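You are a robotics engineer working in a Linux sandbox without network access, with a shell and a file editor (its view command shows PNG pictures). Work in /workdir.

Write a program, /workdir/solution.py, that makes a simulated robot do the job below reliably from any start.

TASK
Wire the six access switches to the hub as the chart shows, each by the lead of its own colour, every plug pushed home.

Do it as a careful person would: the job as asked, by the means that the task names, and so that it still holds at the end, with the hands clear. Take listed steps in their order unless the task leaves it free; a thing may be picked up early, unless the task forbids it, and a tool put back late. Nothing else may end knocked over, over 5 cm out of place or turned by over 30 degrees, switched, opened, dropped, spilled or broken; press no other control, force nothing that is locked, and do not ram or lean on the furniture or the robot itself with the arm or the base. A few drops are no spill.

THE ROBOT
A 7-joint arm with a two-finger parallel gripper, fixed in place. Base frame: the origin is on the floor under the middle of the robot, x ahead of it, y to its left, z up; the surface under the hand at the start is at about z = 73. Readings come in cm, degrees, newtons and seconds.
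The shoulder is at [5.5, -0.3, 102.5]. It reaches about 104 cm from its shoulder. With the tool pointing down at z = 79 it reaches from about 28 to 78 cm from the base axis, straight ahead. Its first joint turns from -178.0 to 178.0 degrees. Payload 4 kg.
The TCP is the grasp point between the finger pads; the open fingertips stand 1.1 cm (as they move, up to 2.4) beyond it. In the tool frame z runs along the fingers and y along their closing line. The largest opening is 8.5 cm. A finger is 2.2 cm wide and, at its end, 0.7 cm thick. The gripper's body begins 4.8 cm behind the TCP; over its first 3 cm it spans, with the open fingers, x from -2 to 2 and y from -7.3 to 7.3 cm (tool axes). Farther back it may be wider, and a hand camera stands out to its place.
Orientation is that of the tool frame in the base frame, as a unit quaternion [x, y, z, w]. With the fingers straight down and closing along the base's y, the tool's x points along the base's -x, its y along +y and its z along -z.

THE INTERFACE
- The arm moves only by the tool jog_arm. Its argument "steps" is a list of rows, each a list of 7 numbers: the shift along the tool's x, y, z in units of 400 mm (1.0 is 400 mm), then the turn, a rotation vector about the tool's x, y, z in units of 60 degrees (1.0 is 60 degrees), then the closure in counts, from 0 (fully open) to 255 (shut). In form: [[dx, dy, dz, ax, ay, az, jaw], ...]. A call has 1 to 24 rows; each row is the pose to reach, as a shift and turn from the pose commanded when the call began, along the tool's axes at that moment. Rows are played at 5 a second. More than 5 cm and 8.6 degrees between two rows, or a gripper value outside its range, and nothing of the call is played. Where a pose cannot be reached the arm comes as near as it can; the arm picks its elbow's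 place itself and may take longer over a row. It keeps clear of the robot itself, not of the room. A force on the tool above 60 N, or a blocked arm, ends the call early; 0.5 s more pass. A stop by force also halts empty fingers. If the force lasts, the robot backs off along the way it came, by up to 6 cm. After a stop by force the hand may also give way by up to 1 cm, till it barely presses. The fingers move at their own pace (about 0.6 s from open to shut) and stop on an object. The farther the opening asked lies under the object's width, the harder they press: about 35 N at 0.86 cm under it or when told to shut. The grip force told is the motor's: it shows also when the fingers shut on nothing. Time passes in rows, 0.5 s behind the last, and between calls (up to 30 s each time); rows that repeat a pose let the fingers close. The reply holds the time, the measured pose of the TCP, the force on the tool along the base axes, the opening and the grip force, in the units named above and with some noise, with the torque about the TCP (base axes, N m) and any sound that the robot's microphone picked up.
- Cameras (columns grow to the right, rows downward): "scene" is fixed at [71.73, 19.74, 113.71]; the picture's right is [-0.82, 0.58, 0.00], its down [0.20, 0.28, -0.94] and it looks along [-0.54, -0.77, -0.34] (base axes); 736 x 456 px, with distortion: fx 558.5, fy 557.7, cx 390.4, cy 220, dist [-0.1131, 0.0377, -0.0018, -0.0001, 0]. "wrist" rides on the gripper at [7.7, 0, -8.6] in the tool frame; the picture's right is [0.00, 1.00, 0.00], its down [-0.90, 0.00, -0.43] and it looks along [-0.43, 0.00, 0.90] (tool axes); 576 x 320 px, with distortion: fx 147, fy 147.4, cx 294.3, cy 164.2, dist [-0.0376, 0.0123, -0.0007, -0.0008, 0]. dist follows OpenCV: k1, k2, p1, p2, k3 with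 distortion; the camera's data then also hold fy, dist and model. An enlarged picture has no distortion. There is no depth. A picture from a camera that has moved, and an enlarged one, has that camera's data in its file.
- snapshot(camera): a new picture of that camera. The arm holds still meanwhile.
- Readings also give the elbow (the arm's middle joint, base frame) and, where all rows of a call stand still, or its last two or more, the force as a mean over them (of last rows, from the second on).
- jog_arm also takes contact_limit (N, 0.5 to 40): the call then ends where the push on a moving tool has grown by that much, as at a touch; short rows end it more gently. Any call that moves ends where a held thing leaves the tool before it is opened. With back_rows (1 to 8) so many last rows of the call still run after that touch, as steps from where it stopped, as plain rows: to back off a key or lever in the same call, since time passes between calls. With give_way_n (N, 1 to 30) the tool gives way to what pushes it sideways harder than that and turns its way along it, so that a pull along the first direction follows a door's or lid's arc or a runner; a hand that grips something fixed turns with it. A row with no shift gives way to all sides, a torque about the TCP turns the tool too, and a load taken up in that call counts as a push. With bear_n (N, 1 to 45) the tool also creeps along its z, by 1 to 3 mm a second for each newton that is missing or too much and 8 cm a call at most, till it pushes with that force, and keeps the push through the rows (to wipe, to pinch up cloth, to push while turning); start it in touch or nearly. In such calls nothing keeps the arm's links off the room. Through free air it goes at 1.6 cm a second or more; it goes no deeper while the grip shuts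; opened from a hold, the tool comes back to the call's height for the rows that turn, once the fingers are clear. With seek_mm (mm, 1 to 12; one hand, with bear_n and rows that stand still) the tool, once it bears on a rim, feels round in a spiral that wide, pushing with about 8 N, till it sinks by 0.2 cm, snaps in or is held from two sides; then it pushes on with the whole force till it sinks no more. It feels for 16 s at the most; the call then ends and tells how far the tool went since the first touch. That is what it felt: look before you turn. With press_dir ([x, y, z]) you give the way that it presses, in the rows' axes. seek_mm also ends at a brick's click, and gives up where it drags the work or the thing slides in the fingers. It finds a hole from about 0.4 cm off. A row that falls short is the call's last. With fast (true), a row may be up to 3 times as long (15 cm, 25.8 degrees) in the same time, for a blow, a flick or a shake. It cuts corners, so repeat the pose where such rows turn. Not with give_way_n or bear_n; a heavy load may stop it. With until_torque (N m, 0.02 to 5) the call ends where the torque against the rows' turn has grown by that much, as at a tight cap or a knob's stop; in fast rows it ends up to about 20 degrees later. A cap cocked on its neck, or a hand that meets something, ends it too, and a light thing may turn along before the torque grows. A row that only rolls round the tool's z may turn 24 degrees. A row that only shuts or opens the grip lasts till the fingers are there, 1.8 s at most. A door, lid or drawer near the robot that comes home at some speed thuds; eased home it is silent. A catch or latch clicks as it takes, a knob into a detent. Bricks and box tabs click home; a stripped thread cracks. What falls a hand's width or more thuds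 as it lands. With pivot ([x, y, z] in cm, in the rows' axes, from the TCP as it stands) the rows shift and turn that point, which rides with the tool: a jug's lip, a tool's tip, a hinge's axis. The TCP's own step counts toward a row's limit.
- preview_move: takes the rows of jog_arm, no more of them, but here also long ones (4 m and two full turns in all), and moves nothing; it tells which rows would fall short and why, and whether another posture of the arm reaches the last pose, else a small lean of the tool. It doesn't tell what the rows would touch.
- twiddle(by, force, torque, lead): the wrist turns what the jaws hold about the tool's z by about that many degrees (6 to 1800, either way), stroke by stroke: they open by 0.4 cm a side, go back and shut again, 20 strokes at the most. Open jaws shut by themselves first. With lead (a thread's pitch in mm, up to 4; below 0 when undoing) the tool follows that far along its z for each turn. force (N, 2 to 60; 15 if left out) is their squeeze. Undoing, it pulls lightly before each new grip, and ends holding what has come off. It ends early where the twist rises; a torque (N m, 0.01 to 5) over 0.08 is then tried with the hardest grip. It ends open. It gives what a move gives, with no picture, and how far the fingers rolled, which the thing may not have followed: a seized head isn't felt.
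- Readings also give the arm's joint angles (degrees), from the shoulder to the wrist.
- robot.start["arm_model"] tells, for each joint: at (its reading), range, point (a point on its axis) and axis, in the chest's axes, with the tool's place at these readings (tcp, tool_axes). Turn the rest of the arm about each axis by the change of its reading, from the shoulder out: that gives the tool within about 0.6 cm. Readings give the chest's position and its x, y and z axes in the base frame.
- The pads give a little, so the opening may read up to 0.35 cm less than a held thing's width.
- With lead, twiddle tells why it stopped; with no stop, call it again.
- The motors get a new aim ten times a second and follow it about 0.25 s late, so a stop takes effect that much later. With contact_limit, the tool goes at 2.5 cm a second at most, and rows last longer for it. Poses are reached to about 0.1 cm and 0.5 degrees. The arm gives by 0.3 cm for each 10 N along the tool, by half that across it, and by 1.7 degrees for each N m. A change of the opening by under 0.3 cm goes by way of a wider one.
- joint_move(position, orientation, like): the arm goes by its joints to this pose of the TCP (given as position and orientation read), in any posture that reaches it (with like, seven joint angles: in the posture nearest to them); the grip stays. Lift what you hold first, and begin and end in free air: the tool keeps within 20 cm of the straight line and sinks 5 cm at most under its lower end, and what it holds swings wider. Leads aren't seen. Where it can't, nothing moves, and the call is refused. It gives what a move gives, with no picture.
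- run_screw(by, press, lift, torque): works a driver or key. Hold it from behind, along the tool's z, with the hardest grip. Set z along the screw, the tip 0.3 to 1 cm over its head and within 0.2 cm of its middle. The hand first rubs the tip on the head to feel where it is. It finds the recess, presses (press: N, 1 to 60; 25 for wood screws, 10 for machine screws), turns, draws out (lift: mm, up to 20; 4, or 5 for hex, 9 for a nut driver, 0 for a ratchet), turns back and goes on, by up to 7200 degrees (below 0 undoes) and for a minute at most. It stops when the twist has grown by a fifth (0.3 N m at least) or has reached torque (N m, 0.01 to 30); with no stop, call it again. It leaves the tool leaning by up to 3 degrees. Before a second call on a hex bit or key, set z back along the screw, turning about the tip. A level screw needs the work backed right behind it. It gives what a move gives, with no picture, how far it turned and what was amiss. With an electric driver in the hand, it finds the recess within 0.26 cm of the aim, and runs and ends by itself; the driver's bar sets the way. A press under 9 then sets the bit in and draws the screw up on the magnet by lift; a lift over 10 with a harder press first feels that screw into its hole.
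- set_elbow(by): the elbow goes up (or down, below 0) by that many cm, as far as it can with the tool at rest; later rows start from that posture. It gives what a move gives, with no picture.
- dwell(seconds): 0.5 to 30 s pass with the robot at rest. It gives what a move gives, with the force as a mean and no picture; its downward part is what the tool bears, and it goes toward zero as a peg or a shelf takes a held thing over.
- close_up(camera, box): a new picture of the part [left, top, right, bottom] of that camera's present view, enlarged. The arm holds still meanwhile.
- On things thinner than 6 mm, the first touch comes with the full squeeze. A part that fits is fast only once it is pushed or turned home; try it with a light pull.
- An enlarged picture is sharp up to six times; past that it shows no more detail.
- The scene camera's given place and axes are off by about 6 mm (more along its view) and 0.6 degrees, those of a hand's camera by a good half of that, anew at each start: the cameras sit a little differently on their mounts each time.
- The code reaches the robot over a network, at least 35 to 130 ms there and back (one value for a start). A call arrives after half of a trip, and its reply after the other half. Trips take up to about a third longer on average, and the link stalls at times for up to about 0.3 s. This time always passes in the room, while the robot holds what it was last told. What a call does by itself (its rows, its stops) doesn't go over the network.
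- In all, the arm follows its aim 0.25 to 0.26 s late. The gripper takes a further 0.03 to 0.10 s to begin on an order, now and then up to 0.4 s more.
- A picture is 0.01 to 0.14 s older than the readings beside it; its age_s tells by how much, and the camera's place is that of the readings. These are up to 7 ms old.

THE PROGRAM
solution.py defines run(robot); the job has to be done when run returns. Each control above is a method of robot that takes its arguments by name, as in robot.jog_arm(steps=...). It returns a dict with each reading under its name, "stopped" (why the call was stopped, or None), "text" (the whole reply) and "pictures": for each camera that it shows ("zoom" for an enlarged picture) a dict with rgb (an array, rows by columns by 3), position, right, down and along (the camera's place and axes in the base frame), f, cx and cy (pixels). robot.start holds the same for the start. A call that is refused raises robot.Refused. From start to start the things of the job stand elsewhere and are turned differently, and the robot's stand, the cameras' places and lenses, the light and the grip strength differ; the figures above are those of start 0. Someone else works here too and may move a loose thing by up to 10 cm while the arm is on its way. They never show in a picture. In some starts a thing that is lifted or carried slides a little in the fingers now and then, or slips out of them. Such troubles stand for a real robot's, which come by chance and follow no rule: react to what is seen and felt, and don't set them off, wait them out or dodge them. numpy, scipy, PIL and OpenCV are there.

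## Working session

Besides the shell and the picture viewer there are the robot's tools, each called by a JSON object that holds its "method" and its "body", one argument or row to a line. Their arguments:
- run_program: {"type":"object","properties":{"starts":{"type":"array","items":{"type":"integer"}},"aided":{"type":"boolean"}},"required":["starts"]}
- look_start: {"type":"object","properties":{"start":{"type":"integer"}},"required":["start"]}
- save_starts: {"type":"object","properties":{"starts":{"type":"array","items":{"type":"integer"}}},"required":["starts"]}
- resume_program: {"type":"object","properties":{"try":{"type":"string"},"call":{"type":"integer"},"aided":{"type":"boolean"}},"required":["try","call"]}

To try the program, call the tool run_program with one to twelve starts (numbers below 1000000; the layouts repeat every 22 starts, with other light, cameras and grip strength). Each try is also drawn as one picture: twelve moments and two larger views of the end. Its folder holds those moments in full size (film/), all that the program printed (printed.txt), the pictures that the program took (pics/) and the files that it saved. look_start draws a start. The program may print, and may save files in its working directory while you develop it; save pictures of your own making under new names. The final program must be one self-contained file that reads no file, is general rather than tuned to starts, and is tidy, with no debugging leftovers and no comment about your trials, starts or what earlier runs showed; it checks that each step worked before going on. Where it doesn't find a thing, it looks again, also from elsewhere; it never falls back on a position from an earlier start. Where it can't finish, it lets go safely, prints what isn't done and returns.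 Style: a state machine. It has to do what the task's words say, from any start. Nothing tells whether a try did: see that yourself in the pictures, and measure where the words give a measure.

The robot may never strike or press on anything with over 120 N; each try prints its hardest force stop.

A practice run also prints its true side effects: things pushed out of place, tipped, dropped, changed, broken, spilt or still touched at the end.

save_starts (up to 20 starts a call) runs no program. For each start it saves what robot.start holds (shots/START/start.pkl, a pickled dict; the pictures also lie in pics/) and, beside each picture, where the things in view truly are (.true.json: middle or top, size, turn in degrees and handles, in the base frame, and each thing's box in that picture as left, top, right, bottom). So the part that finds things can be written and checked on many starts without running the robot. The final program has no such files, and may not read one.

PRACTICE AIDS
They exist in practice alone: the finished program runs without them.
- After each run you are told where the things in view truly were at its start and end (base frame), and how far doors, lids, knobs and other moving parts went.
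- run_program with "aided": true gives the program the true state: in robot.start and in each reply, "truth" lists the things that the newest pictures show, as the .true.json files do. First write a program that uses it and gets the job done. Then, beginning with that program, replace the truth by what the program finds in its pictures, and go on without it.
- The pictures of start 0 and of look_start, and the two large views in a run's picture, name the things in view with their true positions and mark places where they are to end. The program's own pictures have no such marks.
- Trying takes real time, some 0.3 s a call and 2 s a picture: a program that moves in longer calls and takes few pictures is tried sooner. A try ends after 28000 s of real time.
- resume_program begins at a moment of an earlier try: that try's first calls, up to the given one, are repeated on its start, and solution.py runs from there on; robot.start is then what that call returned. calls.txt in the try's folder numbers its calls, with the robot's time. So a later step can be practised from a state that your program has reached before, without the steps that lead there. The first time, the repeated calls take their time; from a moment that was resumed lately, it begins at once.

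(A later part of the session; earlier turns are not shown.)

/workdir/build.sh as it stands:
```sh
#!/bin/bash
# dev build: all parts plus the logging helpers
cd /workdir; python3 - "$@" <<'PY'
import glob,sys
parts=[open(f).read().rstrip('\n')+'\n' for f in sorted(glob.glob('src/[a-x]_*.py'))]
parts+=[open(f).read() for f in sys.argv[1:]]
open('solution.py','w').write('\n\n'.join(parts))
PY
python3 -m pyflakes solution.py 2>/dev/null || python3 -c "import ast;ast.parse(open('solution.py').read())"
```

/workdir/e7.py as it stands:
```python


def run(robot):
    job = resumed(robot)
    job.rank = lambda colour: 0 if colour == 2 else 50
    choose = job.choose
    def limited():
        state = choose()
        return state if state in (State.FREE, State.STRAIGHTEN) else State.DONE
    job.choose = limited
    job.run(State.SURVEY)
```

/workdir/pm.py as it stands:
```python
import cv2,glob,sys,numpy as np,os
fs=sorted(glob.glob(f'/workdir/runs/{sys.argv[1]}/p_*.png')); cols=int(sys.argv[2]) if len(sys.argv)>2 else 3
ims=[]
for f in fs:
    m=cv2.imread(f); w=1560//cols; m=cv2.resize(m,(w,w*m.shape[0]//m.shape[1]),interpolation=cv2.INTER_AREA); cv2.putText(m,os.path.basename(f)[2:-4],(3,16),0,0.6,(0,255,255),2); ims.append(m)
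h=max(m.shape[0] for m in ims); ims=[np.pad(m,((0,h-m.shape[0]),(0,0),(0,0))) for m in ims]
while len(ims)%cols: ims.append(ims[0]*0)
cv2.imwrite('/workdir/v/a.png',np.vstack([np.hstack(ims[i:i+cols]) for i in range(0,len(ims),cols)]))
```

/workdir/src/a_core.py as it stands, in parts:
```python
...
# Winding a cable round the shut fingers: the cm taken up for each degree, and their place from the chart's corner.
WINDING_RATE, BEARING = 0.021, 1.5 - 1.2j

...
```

```bash
cd /workdir && sed -i 's/0.021, 1.5 - 1.2j/0.021, 1.8 - 1.2j/' src/a_core.py && ./build.sh res.py e7.py
```

```text
(no output)
```

{"method": "resume_program", "body": {
  "try": "023_start128",
  "call": 673
}}

```text
start 128: the program ran to its end; ended at 1162 s after 249 calls; force stops 0; side effects: none; picture: runs/036_start128/film.png
truly, at the start (base frame, cm): red lead middle [51.0, -10.1, 73.3]; red plug middle [51.9, 13.2, 73.5], turned 161.0 degrees; red plug middle [50.4, -33.4, 73.5], turned 132.0 degrees; yellow lead middle [62.6, -24.9, 73.4]; yellow plug middle [60.6, -1.7, 73.5], turned 6.0 degrees; yellow plug middle [65.0, -47.8, 73.6], turned 178.0 degrees; green lead middle [43.1, -24.2, 73.3]; green plug middle [41.8, -0.9, 73.5], turned 16.0 degrees; green plug middle [44.4, -47.5, 73.5], turned 165.0 degrees; blue lead middle [57.0, -29.8, 73.3]; blue plug middle [52.4, -7.2, 73.5], turned 135.0 degrees; blue plug middle [59.4, -52.5, 73.5], turned -9.0 degrees; orange lead middle [47.5, -14.5, 73.3]; orange plug middle [47.8, 8.9, 73.5], turned 38.0 degrees; orange plug middle [47.2, -37.8, 73.5], turned 173.0 degrees; purple lead middle [58.5, -21.4, 73.4]
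truly, at the end (base frame, cm): red lead middle [38.1, -7.1, 77.8]; red plug middle [37.5, 9.0, 76.2], turned -176.0 degrees; red plug middle [35.0, -16.9, 76.8], turned 47.0 degrees; yellow lead middle [59.9, -50.7, 73.6]; yellow plug middle [68.4, -68.4, 73.6], turned 20.0 degrees; yellow plug middle [61.5, -50.1, 73.6], turned 49.0 degrees; green lead middle [32.8, -13.6, 78.9]; green plug middle [37.5, -6.0, 76.2], turned 159.0 degrees; green plug middle [34.6, -10.1, 73.6], turned -137.0 degrees; blue lead middle [35.7, -26.3, 80.3]; blue plug middle [35.0, -20.3, 76.8], turned 136.0 degrees; blue plug middle [37.5, -38.0, 76.2], turned 6.0 degrees; orange lead middle [30.8, -37.1, 86.0]; orange plug middle [35.0, -30.5, 76.8], turned 120.0 degrees; orange plug middle [37.5, -45.5, 76.2], turned 31.0 degrees; purple lead middle [32.9, -39.1, 86.1]
```

```bash
cd /workdir; grep -v "  freeing\|  rank\|wiring\|^survey\|SURVEY\|CHOOSE" runs/036_start128/log.txt | cut -c1-110 | tail -n +4; python3 pm.py 036_start128 6
```

```text
chart [64.8972617487077, -20.9679226966827, 73.97369113149239, -94.38570174762931]
chart match 915 920 921
  move yellow 15 FREE None (3.7, 4.61, 10.1)
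chosen FREE yellow [ 3.3 26.2  2.6] to None cost 4.61 tilt 12
STATE FREE t=867.5 real=35
down [-0.02 -0.07 -0.05] w 3.68 3.7 [0.  0.6 1.4] True
freeing grip 0.32 [ -42.   75.  -52.   49. -136.  -83.  -38.] [-0.4   0.85  2.46] 1.05
wind 20 [-0.2 -0.2  0.6] [-0.05 -0.04 -0.02] 0.29 [-68.  72. -60.  81. -90. -43.  82.]
wind 40 [-0.8 -0.1  0.5] [-0.01  0.01  0.01] 0.29 [-66.  73. -60.  79. -90. -44. 103.]
wind 60 [-0.4  0.5  2.3] [ 0.01 -0.02  0.04] 0.29 [-66.  74. -61.  78. -90. -44. 123.]
wind 80 [0.5 1.1 2. ] [-0.01 -0.01  0.07] 0.29 [-65.  73. -60.  78. -90. -44. 143.]
wind 100 [0.1 0.3 0.3] [-0.   -0.03  0.  ] 0.29 [-66.  74. -61.  78. -90. -45. 163.]
STATE READ_CHART t=935.8 real=120
POSTURE [-142.   -6.  -92.  121.  -70.   44.   95.] [-128.   -7.  -80.  122.  -71.   43.   94.]
chart [64.99799337048017, -21.024434102485493, 73.944840166973, -94.26086076089685]
chart match 904 919 911
  move yellow 15 FREE None (3.0, 2.02, 9.2)
chosen FREE yellow [21.5 25.2  2.6] to None cost 2.02 tilt 12
STATE FREE t=957.9 real=148
down [-0.02  0.15 -0.03] w 3.07 3.0 [-0.7  0.9  1.4] False
freeing grip 0.3 [-45.  73. -38.  44.  50.  73. -98.] [-0.46  0.15  2.45] 4.41
wind 20 [0.9 1.6 0. ] [0.02 0.02 0.03] 0.3 [-61.  64. -42.  80.  74.  30. -73.]
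wind 40 [-0.1  1.   0.3] [ 0.02 -0.02  0.01] 0.3 [-61.  66. -44.  79.  77.  32. -54.]
wind 60 [0.3 0.4 0.3] [0.01 0.02 0.04] 0.3 [-61.  67. -46.  78.  77.  34. -33.]
wind 80 [0.6 0.7 0.3] [ 0.04 -0.04  0.01] 0.3 [-62.  68. -48.  78.  80.  35. -15.]
wind 100 [ 0.1  1.2 -1.1] [-0.01  0.02  0.02] 0.3 [-62.  68. -50.  78.  80.  36.   6.]
wind 120 [ 0.  -0.5  0.5] [0.01 0.01 0.02] 0.3 [-63.  69. -51.  78.  82.  38.  25.]
wind 140 [0.6 0.8 1.2] [0.02 0.03 0.1 ] 0.3 [-63.  70. -53.  78.  84.  38.  44.]
wind 160 [ 0.4 -0.3 -0.5] [0.01 0.03 0.12] 0.3 [-64.  70. -53.  78.  84.  39.  65.]
wind 180 [-1.8  0.4  3.3] [-0.07  0.11  0.24] 0.3 [-64.  70. -55.  78.  85.  40.  84.]
wind 200 [ 0.9 -1.2  4.4] [-0.1   0.04  0.21] 0.3 [-64.  71. -56.  78.  86.  41. 105.]
wind 220 [1.4 0.3 4. ] [-0.09  0.02  0.2 ] 0.3 [-64.  71. -56.  78.  86.  41. 124.]
wind 240 [1.3 1.  3.8] [-0.1  -0.06  0.12] 0.3 [-65.  72. -57.  78.  87.  41. 143.]
wind 260 [-0.4  0.8  3.7] [-0.11 -0.    0.13] 0.3 [-64.  72. -57.  77.  86.  42. 165.]
STATE READ_CHART t=1034.3 real=265
chart [63.71111149565453, -21.331122851537852, 74.02351878238122, -93.94615305585604]
chart match 907 913 917
  move yellow 15 FREE None (2.2, 1.7, 4.6)
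chosen FREE yellow [22.8 25.   2.4] to None cost 1.7 tilt 0
STATE FREE t=1061.6 real=298
down [-0.01  0.01  0.04] w 2.19 2.2 [0.3 0.8 1.4] False
freeing grip 0.32 [ -50.   78.  -51.   34. -129.  -80.  -71.] [ 0.05 -0.04  2.19] 4.2
wind 20 [-1.3 -0.3  3.7] [ 0.03  0.03 -0.  ] 0.32 [ -65.   66.  -48.   82. -100.  -32.  -61.]
wind 40 [-0.8 -0.6  0.3] [ 0.02  0.03 -0.02] 0.32 [-64.  67. -48.  80. -99. -35. -42.]
wind 60 [-0.8 -0.7  1.6] [-0.07  0.01  0.09] 0.32 [-63.  68. -50.  79. -98. -36. -22.]
wind 80 [0.1 0.3 3.9] [-0.13  0.02  0.14] 0.32 [-64.  69. -52.  79. -98. -38.  -1.]
wind 100 [ 1.8 -0.2  2.9] [-0.11 -0.07  0.14] 0.32 [-64.  70. -53.  78. -97. -38.  19.]
wind 120 [-0.9  1.1  1.9] [-0.14 -0.14  0.15] 0.32 [-64.  71. -54.  78. -95. -39.  38.]
wind 140 [-0.6 -1.2  0. ] [-0.02 -0.07  0.08] 0.35 [-64.  71. -54.  78. -95. -40.  58.]
wind 160 [-0.3 -0.2  1.7] [-0.01 -0.02  0.01] 0.3 [-64.  71. -56.  78. -94. -41.  78.]
wind 180 [0.2 0.1 0.3] [ 0.01 -0.02  0.05] 0.3 [-65.  72. -56.  78. -94. -41.  99.]
wind 200 [-0.3 -0.4  1. ] [ 0.01  0.01 -0.04] 0.3 [-65.  72. -57.  78. -93. -42. 119.]
wind 220 [ 0.5  0.1 -0.5] [-0.02 -0.02 -0.  ] 0.3 [-65.  72. -57.  78. -93. -42. 138.]
wind 240 [-1.4 -0.2 -0.1] [ 0.01  0.03 -0.  ] 0.3 [-65.  73. -59.  77. -93. -43. 159.]
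STATE READ_CHART t=1135.5 real=418
chart [63.40549738871851, -20.759336983671073, 73.98483071697973, -93.23628157113583]
chart match 923 931 931
  move yellow 0 PICK (array([25.5, 22.8,  0.9]), -114, -12) None
  move yellow 2.5 PICK (array([25.5, 22.8,  0.9]), -114, -12) (2.3, 1.36, -2.3)
  move yellow 3 PINCH False (2.2, 0.7, 21.7)
chosen PINCH yellow [27.9 24.8  2.6] to None cost 0.7 tilt 25
```

View /workdir/v/a.png

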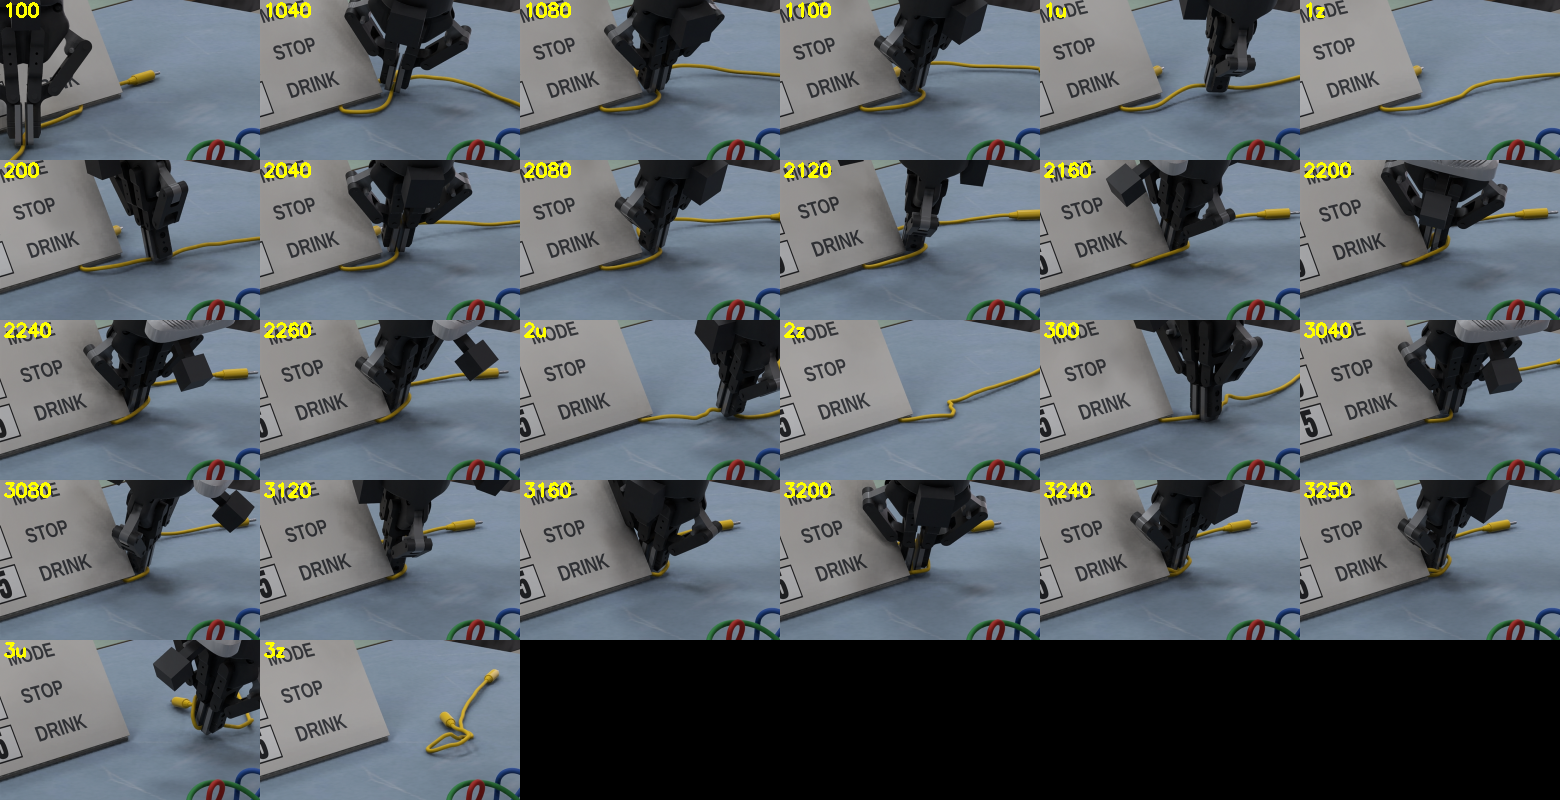

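```bash
cd /workdir && ls && wc -l src/*.py && cat build.sh && cat e7.py && cat mkres.py
```

```text
at.py
base.py
build.sh
cal0.pkl
cam.py
camstats.npy
dev.py
e.py
e1.py
e2.py
e3.py
e4.py
e5.py
e6.py
e7.py
e8.py
e9.py
ed.py
holds.pkl
kin.py
lab.py
lc.sh
lg.sh
loose.npy
mkholds.py
mkres.py
mont.py
old
pics
pm.py
res.py
runs
shots
solution.py
src
start0
sv.py
t1.py
t10.py
t11.py
t12.py
t13.py
t14.py
t15.py
t16.py
t17.py
t18.py
t19.py
t2.py
t20.py
t21.py
t22.py
t23.py
t24.py
t25.py
t26.py
t27.py
t28.py
t29.py
t3.py
t30.py
t31.py
t32.py
t33.py
t34.py
t35.py
t36.py
t37.py
t38.py
t39.py
t4.py
t40.py
t5.py
t6.py
t7.py
t8.py
t9.py
tight.npy
v
w1.py
   215 src/a_core.py
   233 src/b_arm.py
   169 src/c_row.py
   105 src/d_chart.py
   331 src/e_leads.py
   399 src/f_room.py
   717 src/g_job.py
    30 src/x_dev.py
  2199 total
#!/bin/bash
# dev build: all parts plus the logging helpers
cd /workdir; python3 - "$@" <<'PY'
import glob,sys
parts=[open(f).read().rstrip('\n')+'\n' for f in sorted(glob.glob('src/[a-x]_*.py'))]
parts+=[open(f).read() for f in sys.argv[1:]]
open('solution.py','w').write('\n\n'.join(parts))
PY
python3 -m pyflakes solution.py 2>/dev/null || python3 -c "import ast;ast.parse(open('solution.py').read())"


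def run(robot):
    job = resumed(robot)
    job.rank = lambda colour: 0 if colour == 2 else 50
    choose = job.choose
    def limited():
        state = choose()
        return state if state in (State.FREE, State.STRAIGHTEN) else State.DONE
    job.choose = limited
    job.run(State.SURVEY)
"""mkres.py RUN -> res.py: resumed(robot) gives a Job with that run's bench, chart and mount"""
from dev import *
run=sys.argv[1]; c=printed(run,'chart')
open('/workdir/res.py','w').write(f'''
class Proxy:
    def __init__(self, robot):
        self._robot = robot
        a, b = robot.snapshot(camera="scene"), robot.snapshot(camera="wrist")
        self.start = {{"chest position": [0, 0, 102.48], **robot.start, **b, "pictures": {{**a["pictures"], **b["pictures"]}}, "arm_model": {{"point": [[{pickle.load(open('/workdir/shots/%d/start.pkl'%(int(run.split('start')[1])%22),'rb'))['arm_model']['point'][0][0]}]]}}}}
    def __getattr__(self, name): return getattr(self._robot, name)
def resumed(robot):
    job = Job(Proxy(robot))
    job.arm.mount = np.array({printed(run,'mount').tolist()})
    job.bench = Bench({printed(run,'sockets').tolist()})
    job.chart = Chart({c[:3].tolist()}, {c[3]}); job.chart.wiring = {{0:1,2:3,3:0,4:2,1:5,5:4}}
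    job.chart_home = job.chart
    job.room = Room(job.bench, job.chart, set(), [np.zeros((1, 3))] * 6)
    log("sockets", job.bench.sockets.tolist()); log("mount", job.arm.mount.tolist()); log("chart", {c.tolist()})
    return job
''')
```

```bash
cd /workdir && cat src/g_job.py
```

```text
# ---------------------------------------------------------------- the job

class State(Enum):
    FIND_ROW = auto()
    MEASURE_SOCKETS = auto()
    READ_CHART = auto()
    SURVEY = auto()
    CHOOSE = auto()
    PICK = auto()
    PINCH = auto()
    FREE = auto()
    STRAIGHTEN = auto()
    CARRY = auto()
    INSERT = auto()
    RELEASE = auto()
    PUT_DOWN = auto()
    INSPECT = auto()
    SEAT = auto()
    UNPLUG = auto()
    PARK = auto()
    DONE = auto()


# Where the pin is tried, along and across the hand's lean; the camera tells the first less well.
DABS = ((0, 0), (0.17, 0), (-0.17, 0), (0, 0.16), (0, -0.16), (0.34, 0), (-0.34, 0), (0.2, 0.16), (-0.2, -0.16),
        (0.2, -0.16), (-0.2, 0.16))


def socket_name(index):
    return f"hub socket {index + 1}" if index < 6 else f"the {COLOURS[index - 6]} switch"


def row_frame(caps, shoulder):
    """The middle of a row of caps, its direction, and the direction away from the robot."""
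    points = np.array(list(caps.values()))
    middle = points.mean(0)
    across = np.linalg.svd(points - middle)[2][0]
    away = np.cross(UP, across)
    sign = np.sign(away @ (middle - shoulder))
    return middle, sign * across, sign * away


class Job:
    """Each state is a method of the same name that returns the next state."""

    def __init__(self, robot):
        self.robot, self.arm = robot, Arm(robot)
        self.scene = View(robot.start["pictures"]["scene"])
        self.bench = self.chart = self.chart_home = self.leads = self.room = None
        self.colour = self.plug = self.socket = self.grasp = self.held = self.lifted = self.berth = None
        self.plugged, self.doubtful, self.checked, self.unproven = {}, set(), set(), set()
        self.setbacks = Counter()
        self.tried = []

    def run(self, state=State.FIND_ROW):
        while state is not State.DONE:
            log("STATE", state.name, clock(self.arm))
            try:
                state = getattr(self, state.name.lower())()
            except Exception as error:
                log("EXCEPTION", __import__("traceback").format_exc())
                print(f"The step {state.name} broke off: {error}")
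                state = self.recover(state)

    def recover(self, state):
        """Lets go safely after a step has broken off; returns the state to go on with."""
        if state is State.PARK:
            return State.DONE
        if state in (State.CARRY, State.INSERT):
            return State.PUT_DOWN
        if state in (State.PICK, State.PINCH, State.FREE, State.RELEASE, State.PUT_DOWN, State.SEAT, State.UNPLUG):
            self.back_off(RELEASE_WIDTH)
        if not self.again("errors", 5):
            return State.PARK
        return State.SURVEY if self.chart else State.FIND_ROW

    def again(self, what, times):
        """Counts a repetition; True while there have been no more than so many."""
        self.setbacks[what] += 1
        return self.setbacks[what] <= times

    def travel(self, goal, *then, height=None):
        """Goes up, across above the leads and down to a pose, in a posture that also suits the poses after it."""
        arm = self.arm
        if height is None:
            height = max(TABLE_Z + 15, self.room.top + 5 if self.room else 0)
        behind = [(arm.pose, arm.joints)]
        for pose, joints in plan_route(arm, self.chart, goal, arm.best_posture(goal, *then)[0], height):
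            if not (arm.swing(pose, joints) or arm.go(pose, limit=6)) or np.linalg.norm(arm.force) > 8:
                log("TRAVEL FAILED", len(behind), arm.reply["stopped"], arm.pose.place, pose.place, goal.place, arm.joints, joints, arm.force)
                for step in reversed(behind):
                    arm.swing(*step)
                return False
            behind.append((pose, joints))
        return True

    def scene_view(self):
        return View(self.robot.snapshot(camera="scene")["pictures"]["scene"])

    # ------------------------------------------------------------ getting to know the bench

    def find_row(self):
        arm = self.arm
        caps = find_caps(self.scene, TABLE_Z)
        for yaw, tilt, distance in ((0, 10, 38), (0, 0, 44), (25, 18, 40), (-25, 18, 40), (0, 25, 42)):
            if len(caps) < 2:
                caps = self.scan_for_caps()
            if len(caps) < 2:
                break
            middle, _, away = row_frame(caps, arm.shoulder)
            pose = arm.aimed_at(middle, heading(away) + yaw, tilt, distance)
            self.travel(arm.within_reach(pose), height=TABLE_Z + 28)
            caps = in_line({**caps, **find_caps(arm.snapshot(), TABLE_Z)})
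            if len(caps) == len(COLOURS):
                self.bench = self.rough_bench(caps, yaw, tilt)
                if self.bench:
                    return State.MEASURE_SOCKETS
        print("The switches and the hub were not found.")
        return State.PARK

    def scan_for_caps(self):
        arm, caps = self.arm, {}
        for bearing in heading(arm.pose.place - arm.shoulder) + np.array([0, -35, 35, 70]):
            place = np.r_[(arm.shoulder + 38 * level(bearing))[:2], TABLE_Z + 36]
            self.travel(Pose(place, tool_axes(bearing, 10)), height=place[2])
            caps = max(caps, in_line({**caps, **find_caps(arm.snapshot(), TABLE_Z)}), key=len)
        return caps

    def rough_bench(self, caps, yaw, tilt):
        arm = self.arm
        middle, across, away = row_frame(caps, arm.shoulder)
        self.travel(arm.within_reach(arm.aimed_at(middle, heading(away) + yaw, tilt, 33)))
        view = arm.close_up(box_around([middle - 12 * across, middle + 12 * across], 5))
        hub = find_hub(view, middle + (HUB_HEIGHT - CAP_HEIGHT) * UP, across)
        if hub is None:
            return None
        sockets = {}
        for side in (-1, 1):
            group = {colour: cap for colour, cap in caps.items() if side * (cap - middle) @ across > 0}
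            view = arm.close_up(box_around(list(group.values()), 7))
            for colour, cap in group.items():
                guess = cap + CAP_TO_SOCKET * away + (BLOCK_HEIGHT - CAP_HEIGHT) * UP
                found = find_socket(view, guess, colour, 2.5)
                sockets[colour] = guess if found is None else found
        return Bench([*hub, *(sockets[colour] for colour in range(len(COLOURS)))])

    def measure_sockets(self):
        arm, bench = self.arm, self.bench
        groups = bench.groups()
        spread = 15 * self.setbacks["sockets"]
        for group, yaw, tilt in ((0, 0, 0), (0, 70, 15), (1, 80, -10), (1, 0, -12), (2, 10, 0), (2, -75, 15),
                                 (1, -90, 30)):
            pose = arm.aimed_at(bench.sockets[groups[group]].mean(0), heading(bench.away) + yaw + spread, tilt, 23)
            pose = arm.within_reach(pose)
            if arm.strain(pose) < 1 and self.travel(pose, height=TABLE_Z + 12):
                before = arm.pose  # dev
                arm.jog([arm.pose])
                log("settle", (arm.pose.place - before.place).round(2), before.turn_to(arm.pose).round(2), (pose.place - before.place).round(2), arm.joints.round())
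                for sockets in (bench.sockets[group] for group in groups):
                    wide = arm.wide_view()
                    if wide.sees(sockets.mean(0), 20) and unit(wide.place - sockets.mean(0))[2] > 0.55:
                        bench.look(arm.close_up(box_around(sockets, 2)), 1.2)
        if len(bench.sightings) >= 25:
            arm.mount, misses = bench.adjust(arm.mount)
            log("calib", len(misses), misses.mean(), misses.max(), [bench.times_seen(k) for k in range(12)])
            log("sockets", bench.sockets.tolist())
            log("mount", arm.mount.tolist())
            if np.median(misses) < 0.04:
                return State.READ_CHART
        if self.again("sockets", 2):
            return State.FIND_ROW
        print("The sockets could not be measured.")
        return State.PARK

    def read_chart(self):
        arm, bench = self.arm, self.bench
        self.scene = self.scene_view()
        for yaw, tilt, distance, margin in ((0, 50, 42, 0), (20, 45, 38, 10), (-20, 45, 38, 10), (0, 35, 45, 10)):
            box = [bench.point(x, y, z) for x in (-36 - margin, 26 + margin) for y, z in ((28 - margin, 0), (46, 24))]
            pose = arm.aimed_at(bench.point(-5, 38, 13), heading(bench.away) + yaw, tilt, distance)
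            self.travel(arm.within_reach(pose))
            chart = read_chart(arm.mosaic(box, 3.6), bench)
            if chart:
                break
        else:
            chart = read_chart(View(zoom_on(self.robot, "scene", self.scene, box)), bench)
        log("chart", chart and [*map(float, chart.foot), heading(chart.across)])
        log("wiring", chart and chart.wiring)
        self.chart, self.chart_home = chart or self.chart, self.chart_home or chart
        if self.chart is None:
            print("The chart could not be read.")
            return State.PARK
        return State.SURVEY

    # ------------------------------------------------------------ deciding

    def survey(self):
        arm, bench = self.arm, self.bench
        if self.chart.has_moved(self.scene, self.scene_view()) and self.again("chart", 3):
            return State.READ_CHART
        stations = [Pose.holding(arm.lens_place, bench.point(across, away, 39), heading(bench.away), tilt)
                    for across, away, tilt in ((-17, 4, 14), (0, 22, -4), (15, 4, 14))]
        if np.linalg.norm(stations[2].place - arm.pose.place) < np.linalg.norm(stations[0].place - arm.pose.place):
            stations.reverse()
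        views = []
        for station in stations:
            if not self.travel(arm.within_reach(station)):
                return State.SURVEY if self.again("travel", 4) else State.PARK
            views.append(arm.mosaic([bench.point(x, y) for x in (-46, 46) for y in (-13, 35)]))
        keep_survey(self, views)
        self.doubtful = {index for index in self.plugged if socket_is_bare(views, bench.sockets[index])}
        self.leads = Leads(views, bench, self.chart)
        self.room = Room(bench, self.chart, set(self.plugged), self.leads.points)
        return State.CHOOSE

    def open_sockets(self, colour):
        """The sockets that a lead has yet to go into, its switch's first."""
        return [index for index in (6 + colour, self.chart.wiring[colour]) if index not in self.plugged]

    def loose_plugs(self, colour):
        standing = [self.bench.sockets[index] for index, own in self.plugged.items() if own == colour]
        plugs = [plug for plug in self.leads.plugs[colour]
                 if all(distance_to_segment(plug.middle, socket, socket + 3 * UP) > 1.0 for socket in standing)]
        return [settled(plug, self.bench.table_z, 0.3) for plug in plugs]

    def anchor(self, colour):
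        """Where the other end of a lead is held by a socket, or None."""
        return next((self.bench.sockets[index] + (BARREL_LENGTH + RELIEF_LENGTH) * UP
                     for index, own in self.plugged.items() if own == colour), None)

    def is_astray(self, colour):
        """Whether a lead that is not yet begun lies over the row, where others would pin it down."""
        _, away, height = self.bench.local(self.leads.lines[colour]).T
        return self.anchor(colour) is None and self.setbacks["astray", colour] < 4 \
            and np.sum(away < np.where(height > 1.8, 4.0, 1.5)) > 1

    def is_caught(self, colour):
        """Whether a lead runs in under the chart's card, with one of its plugs not in front of that."""
        return self.chart.crossing(self.room.cables[colour]) is not None \
            and sum(not self.chart.is_behind(plug.middle) for plug in self.loose_plugs(colour)) < len(self.open_sockets(colour))

    def blocker(self, socket):
        """The hub socket of another lead whose cable lies on this socket, or None."""
        mouth = self.bench.sockets[socket] + CABLE_RADIUS * UP
        return next((index for index, own in self.plugged.items()
                     if index < 6 and self.room.trees[own].query(mouth)[0] < 0.7), None)

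    def rank(self, colour):
        """Low for the lead that should come next: one astray, one begun, else the nearest that lies under no other.

        A lead whose sockets are close together waits, as its slack may fall over other sockets.
        """
        bench = self.bench
        distance = np.mean(np.abs(bench.local(self.room.cables[colour])[:, 1]))
        covers = sum(bool(self.open_sockets(other)) for other in self.leads.covered_by[colour])
        slack = np.linalg.norm(bench.sockets[6 + colour] - bench.sockets[self.chart.wiring[colour]]) < 11
        return 0.15 * distance + 3 * covers + 2.8 * slack + 1.2 * self.setbacks[colour] \
            + 9 * len(self.open_sockets(colour)) - 20 * self.is_astray(colour)

    def choose(self):
        if self.setbacks["free"] and max(map(self.chart_shift, (-1, 1))) > 3 and self.again("straighten", 6):
            return State.STRAIGHTEN
        if len(self.plugged) == len(self.bench.sockets):
            self.doubtful = set(self.plugged)
        if self.doubtful - self.checked:
            return State.INSPECT
        if len(self.plugged) == len(self.bench.sockets) or not self.again("rounds", 70):
            return State.PARK
        least, best = np.inf, None
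        for rank, colour in sorted((self.rank(colour), colour) for colour in range(len(COLOURS))
                                   if self.open_sockets(colour) and len(self.leads.lines[colour])):
            log("  rank", COLOURS[colour], round(rank, 1), self.leads.covered_by[colour])
            for cost, *move in self.moves_for(colour, least - rank):
                if rank + cost < least:
                    least, best, self.colour = rank + cost, move, colour
        if best is None:
            return State.SURVEY if self.again("no move", 2) else State.PARK
        state, self.plug, self.socket, self.grasp = best
        self.setbacks["astray", self.colour] += self.is_astray(self.colour)
        log("chosen", state.name, COLOURS[self.colour], self.bench.local(self.grasp.pose.place).round(1), "to", self.socket, "cost", round(self.grasp.cost, 2), "tilt", round(self.grasp.pose.tilt))
        return state

    def plan_pick(self, room, plug, socket):
        """The best grasp of a plug for this socket; with no socket, for shifting it."""
        if socket is None:
            return plan_shallow_grasp(self.arm, room, plug)
        return plan_grasp(self.arm, room, plug, hold_costs(plan_berths(self.arm, room, socket, plug.colour)))

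    def plan_put_down(self, colour, taken_at, held):
        """Where to lay an end of a lead that was taken with the hand at this pose, or None."""
        anchor = self.anchor(colour)
        ends = self.leads.lines[colour][[0, -1]] if anchor is None else [anchor]
        other_end = max(ends, key=lambda end: np.linalg.norm(end - taken_at.place))
        return plan_laying(self.arm, self.room, held, held.carried_to(taken_at), other_end, anchor is not None)
< truncated lines 295-429 >
...ack("the plug is not where it was seen")
            return State.SURVEY
        room = self.room.with_cables(cables_near(views, plug.middle, table_z))
        grasp = self.plan_pick(room, settled(plug, table_z, 0.13), self.socket)
        log("regrasp", grasp and (float(round(grasp.cost, 2)), float(round(grasp.width, 1)), round(grasp.pose.tilt)))
        if grasp is None or grasp.cost > self.grasp.cost + 2:
            self.setback("there is no room for the fingers")
            return State.SURVEY
        if not self.take(grasp):
            return self.back_off(grasp.width)
        if abs(arm.width - 2 * BARREL_RADIUS) > 0.15:
            self.setback("the fingers did not shut on the plug alone")
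            return self.back_off(grasp.width)
        self.lift(grasp)
        if self.socket is None:
            log("shallow", arm.width)
            return State.PUT_DOWN
        self.measure_hold(self.held)
        self.lifted, self.setbacks["attempts"] = self.held, 0
        return State.CARRY

    def pinch(self):
        arm, grasp = self.arm, self.grasp
        self.tried.append(grasp.pose.to_base(FINGER_CORNER * UP))
        arm.grip(grasp.width)
        if not self.travel(grasp.pose.shifted(8 * UP), grasp.pose) or not self.take(grasp):
            return self.back_off(grasp.width)
        log("pinched", arm.width)
        if arm.width < 0.6 * CABLE_RADIUS:
            self.setback("the fingers missed the cable")
            return self.back_off(grasp.width)
        self.lift(grasp)
        return State.PUT_DOWN

    def free(self):
        """Peels a cable out from under the chart's card.  A plain pull would tow the chart, so the fingers wind it."""
        arm, grasp = self.arm, self.grasp
        fold, wind, gain = winding_stroke(arm, self.room, grasp, self.chart_home)
        self.setbacks["free"] += 1
        arm.grip(grasp.width)
        if not self.travel(grasp.pose.shifted(8 * UP), grasp.pose, *fold, *wind) or not self.take(grasp):
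            return self.back_off(grasp.width)
        log("freeing grip", arm.width, arm.joints.round(), arm.force, gain); peek(self, "00")
        if arm.width < 0.6 * CABLE_RADIUS:
            self.setback("the fingers missed the cable")
            return self.back_off(grasp.width)
        angle = 0
        for pose in wind if arm.go(*fold, step=1) else []:
            angle += 10
            if not arm.go(pose, step=1) or np.linalg.norm(arm.force) > 20:
                break
            angle % 20 == 0 and log("wind", angle, arm.force, (np.array(arm.reply["torque"]) @ arm.pose.axes).round(2), arm.width, arm.joints.round()); (angle % 40 == 0 or pose is wind[-1]) and peek(self, f"{angle:03d}")
        if angle:
            arm.go(*unwinding(self.room, arm.pose, angle), step=1)
        peek(self, "u")
        self.back_off(4.0)
        peek(self, "z")
        return State.READ_CHART

    def chart_shift(self, side):
        """How far the chart's corner on this side has come forward."""
        return (self.chart.corner(side) - self.chart_home.foot) @ self.chart_home.forward

    def straighten(self):
        """Pushes the chart back into line with the shut fingers, near the corner that has come forward most."""
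        arm, across = self.arm, 14 * max((-1, 1), key=self.chart_shift)
        start, touch, end, clear = (
            Pose.holding(tip_corner(-20), chart.point(across, -0.25) + ahead * chart.forward, heading(-chart.forward), 14)
            for chart, ahead in ((self.chart, 2), (self.chart, 0), (self.chart_home, 0), (self.chart_home, 2)))
        arm.grip(0.3)
        if self.travel(start.shifted(4 * UP), start, end) and arm.go(start, step=1, limit=4):
            peek(self, f"s{self.setbacks['straighten']}a")
            arm.go(touch, end, clear, step=0.5, limit=8)
            log("straightened", arm.stopped, arm.force); peek(self, f"s{self.setbacks['straighten']}b")
        self.withdraw()
        return State.READ_CHART

    def holds_plug(self):
        return self.arm.width > 2 * BARREL_RADIUS - 0.3

    def measure_hold(self, expected, steady=True):
        """Measures how the plug sits in the fingers; False if it isn't seen there."""
        arm = self.arm
        guess = expected.carried_to(arm.pose)
        plug = fit_held_plug(arm.close_up([guess.at(2.3), guess.at(-4.3)]), guess, arm.pose.axes[:, 1], steady)
        log_hold(arm, guess, plug)  # dev
        if plug:
            self.held = plug.seen_from(arm.pose)
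        return plug is not None

    # ------------------------------------------------------------ plugging it in

    def carry(self):
        arm, bench = self.arm, self.bench
        berth = plan_plugging(arm, self.room, self.socket, self.held)
        if berth is None or not self.again("attempts", 3):
            self.setback("the plug did not go in" if berth else "there is no way to stand over its socket", 4)
            self.setbacks["refused", self.socket] += 1
            return State.PUT_DOWN
        self.berth = berth.pose
        waiting = stand_off(bench, self.berth).shifted((self.setbacks["attempts"] - 1) * UP)
        arrived = self.travel(waiting, self.berth, self.berth.backed(5), height=bench.table_z + 15)
        log("berth lean", round(wrap(self.berth.yaw - heading(bench.away))), "tilt", round(self.berth.tilt), "cost", round(berth.cost, 2), arm.joints.round())
        if not self.holds_plug():
            self.setback("the plug slipped out")
            return self.back_off(3.0)
        return State.INSERT if arrived else State.CARRY

    def gap(self):
        """How far the held plug's face is above its socket."""
        return self.held.carried_to(self.arm.pose).face[2] - self.bench.sockets[self.socket, 2]

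    def pin_at(self, offset):
        """The hand that has the plug upright with the tip of its pin that far from the socket's middle."""
        pose = plugging_pose(self.bench.sockets[self.socket] + offset, self.held, self.berth.yaw)
        return pose.shifted(-PIN_LENGTH * pose.axes @ self.held.way)

    def find_hole(self):
        """Brings the pin in from the side and dabs it on the socket, then around it, till it sinks in."""
        arm, yaw = self.arm, self.berth.yaw
        arm.go(self.pin_at(2.5 * self.bench.away + 0.7 * UP), self.pin_at(0.7 * UP), step=1)
        for ahead, aside in DABS:
            self.steer(self.pin_at(ahead * level(yaw) + aside * level(yaw + 90) + 0.3 * UP), self.held.at(PIN_LENGTH), 0.05)
            arm.press(6, 8)
            log("dab", ahead, aside, round(self.gap(), 2), ((arm.pose.to_base(self.held.at(PIN_LENGTH)) - self.bench.sockets[self.socket]) @ np.array([level(yaw), level(yaw + 90)]).T).round(2), arm.force)
            if self.gap() < PIN_LENGTH - 0.35:
                return True
            arm.go(arm.pose.shifted(0.6 * UP))
        return False

    def push_home(self):
        """Pushes the held plug down, harder if it isn't home at once; True if it was heard to snap in."""
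        arm = self.arm
        arm.heard = ""
        for force in (14, 21):
            arm.press(force, 8)
            log("push", round(self.gap(), 2), ((self.held.carried_to(arm.pose).face - self.bench.sockets[self.socket]) @ np.array([level(self.berth.yaw), level(self.berth.yaw + 90)]).T).round(2), arm.force, arm.heard)
            if "snap" in arm.heard and self.gap() < 0.04:
                break
        return "snap" in arm.heard

    def insert(self):
        arm = self.arm
        if not self.measure_hold(self.lifted, steady=self.setbacks["attempts"] != 2):
            return State.CARRY
        berth = plugging_pose(self.bench.sockets[self.socket], self.held, self.berth.yaw)
        if self.room.hand_clearance([berth], arm.width, self.socket) < 0.15 or arm.strain(berth) >= 1:
            log("berth unfit")
            return State.CARRY
        if self.find_hole() and self.push_home():
            self.plugged[self.socket] = self.colour
            return State.RELEASE
        film(self, f"failed{self.setbacks['attempts']}")
        arm.go(arm.pose.shifted(2.5 * UP), step=0.5)
        return State.CARRY

    def release(self):
        arm = self.arm
        arm.grip(RELEASE_WIDTH)
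        arm.go(arm.pose.backed(1), step=0.5)
        arm.go(arm.pose.backed(5), step=0.5, limit=5)
        socket = self.bench.sockets[self.socket]  # dev
        log("released", arm.force, arm.reply["stopped"], "gap", standing_gap(arm.close_up([socket - 1.5 * UP, socket + 5.5 * UP]), socket, self.colour))
        film(self, "released")
        self.withdraw()
        return State.SURVEY

    def withdraw(self):
        """Lifts the hand out of the leads; where one of them holds it, it goes back and tries from a little aside."""
        arm, bench, start = self.arm, self.bench, self.arm.pose
        for shift in (0 * UP, -6 * start.axes[:, 2], 3 * UP - 6 * bench.away, 2 * UP + 6 * bench.across,
                      2 * UP - 6 * bench.across):
            aside = start.shifted(shift)
            if not shift.any() or arm.strain(aside) < 1 and self.room.hand_clearance([aside], arm.width) > 0.5:
                above = arm.within_reach(aside.shifted((bench.table_z + 26 - aside.place[2]) * UP))
                if arm.go(aside, above, step=2, limit=6) or not arm.stopped:
                    return
                log("SNAGGED", shift, bench.local(arm.pose.place), arm.force, arm.reply["stopped"])
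                film(self, f"snagged{shift.sum():.0f}")
                arm.go(start, step=2)

    def put_down(self):
        arm, bench, anchor = self.arm, self.bench, self.anchor(self.colour)
        pose = self.plan_put_down(self.colour, self.grasp.pose, self.held)
        lift = np.clip(overhang(self.held) + 9, 11, 24 if anchor is None else 16)
        log("lay", pose and (bench.local(pose.place).round(1), round(wrap(pose.yaw - heading(bench.across)))), "over", round(overhang(self.held), 1))
        if pose and self.travel(pose.shifted(3 * UP), pose, height=bench.table_z + lift):
            arm.go(pose.shifted(0.1 * UP), step=0.4, limit=4)
        state = self.back_off(3.0)
        film(self, "laid")
        return state

    # ------------------------------------------------------------ finishing

    def measure_gaps(self, group):
        """How far the plugs in these sockets stand out; one that no view shows well is left out."""
        arm, bench, gaps = self.arm, self.bench, {}
        target = bench.sockets[group].mean(0) + 2 * UP
        stations = []
        for lean, tilt in product(range(-120, 121, 15), (-35, -25, -10)):
            pose = arm.aimed_at(target, heading(bench.away) + lean, tilt, 24)
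            if arm.strain(pose) < 0.9 and self.room.hand_clearance([pose], arm.width) > 2:
                stations.append((abs(lean) / 40 + (tilt + 35) / 15 + 5 * self.room.brush([pose], arm.width), pose))
        for _ in range(4):
            if len(gaps) == len(group) or not stations:
                break
            pose = min(stations, key=lambda station: station[0])[1]
            stations = [station for station in stations if abs(wrap(station[1].yaw - pose.yaw)) > 20]
            if not self.travel(pose):
                continue
            for index in set(group) - set(gaps):
                socket = bench.sockets[index]
                gap = standing_gap(arm.close_up([socket - 1.5 * UP, socket + 5.5 * UP]), socket, self.plugged[index])
                if gap is not None:
                    gaps[index] = gap
            log("inspect", round(wrap(pose.yaw - heading(bench.away))), round(pose.tilt), {int(k): round(float(g), 2) for k, g in gaps.items()})
        return gaps

    def inspect(self):
        for group in self.bench.groups():
            group = [index for index in group if index in self.doubtful - self.checked]
            gaps = self.measure_gaps(group) if group else {}
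            for index in group:
                self.unproven.discard(index)
                if gaps.get(index, np.inf) > SEATED_GAP:
                    self.socket, self.colour = index, self.plugged[index]
                    self.grasp = best_berth(self.arm, self.room, index, self.colour)
                    if self.grasp and self.again(("seat", index), 2 if index in gaps else 1):
                        self.grasp.pose = self.grasp.pose.shifted(gaps.get(index, 0) * UP)
                        return State.SEAT
                    self.unproven.add(index)
                self.checked.add(index)
        return State.CHOOSE

    def take_standing(self):
        """Shuts the fingers on the plug that stands in the socket; False if they don't get there or find none."""
        arm, self.held, self.berth = self.arm, self.grasp.held, self.grasp.pose
        self.checked.clear()
        arm.grip(RELEASE_WIDTH)
        if not self.travel(self.berth.backed(6), self.berth):
            return False
        self.steer(self.berth.backed(2), FINGER_CORNER, 0.1)
        if not arm.go(self.berth, step=0.4, limit=6):
            log("seat stopped", (arm.pose.place - self.berth.place).round(2), arm.force)
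            return False
        arm.grip(0)
        log("seat", self.socket, arm.width)
        if not self.holds_plug():
            self.setback("a plug has come out")
            del self.plugged[self.socket]
        return self.holds_plug()

    def seat(self):
        """Pushes on a plug that stands out of its socket or is not seen there."""
        if self.take_standing():
            self.push_home()
        return State.RELEASE

    def unplug(self):
        """Pulls a plug out again, to free its own lead or the socket of another, which then comes first."""
        arm, colour = self.arm, self.plugged[self.socket]
        self.setbacks["unplug", self.socket] += 1
        self.setbacks[colour] = self.setbacks[self.colour] + 4 * (colour != self.colour)
        self.colour = colour
        if not self.take_standing():
            return State.RELEASE
        arm.go(arm.pose.shifted(3 * UP), step=0.3)
        log("unplugged", arm.width, arm.force)
        if not self.holds_plug():
            self.setback("the fingers slipped off the plug")
            return State.RELEASE
        self.measure_hold(self.held)
        del self.plugged[self.socket]
        return State.PUT_DOWN

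    def park(self):
        arm = self.arm
        bearing = heading((self.bench.origin if self.bench else arm.pose.place) - arm.shoulder)
        self.travel(Pose(np.r_[(arm.shoulder + 40 * level(bearing))[:2], TABLE_Z + 34], tool_axes(bearing, 0)))
        log("home", sorted(self.plugged))
        missing = [socket_name(index) for index in range(2 * len(COLOURS)) if index not in self.plugged]
        print(f"Not done: no plug in {', '.join(missing)}." if missing else "All six leads are plugged in.")
        for index in self.unproven & set(self.plugged):
            print(f"The plug in {socket_name(index)} is not seen to be home.")
        return State.DONE


def run(robot):
    Job(robot).run()
```

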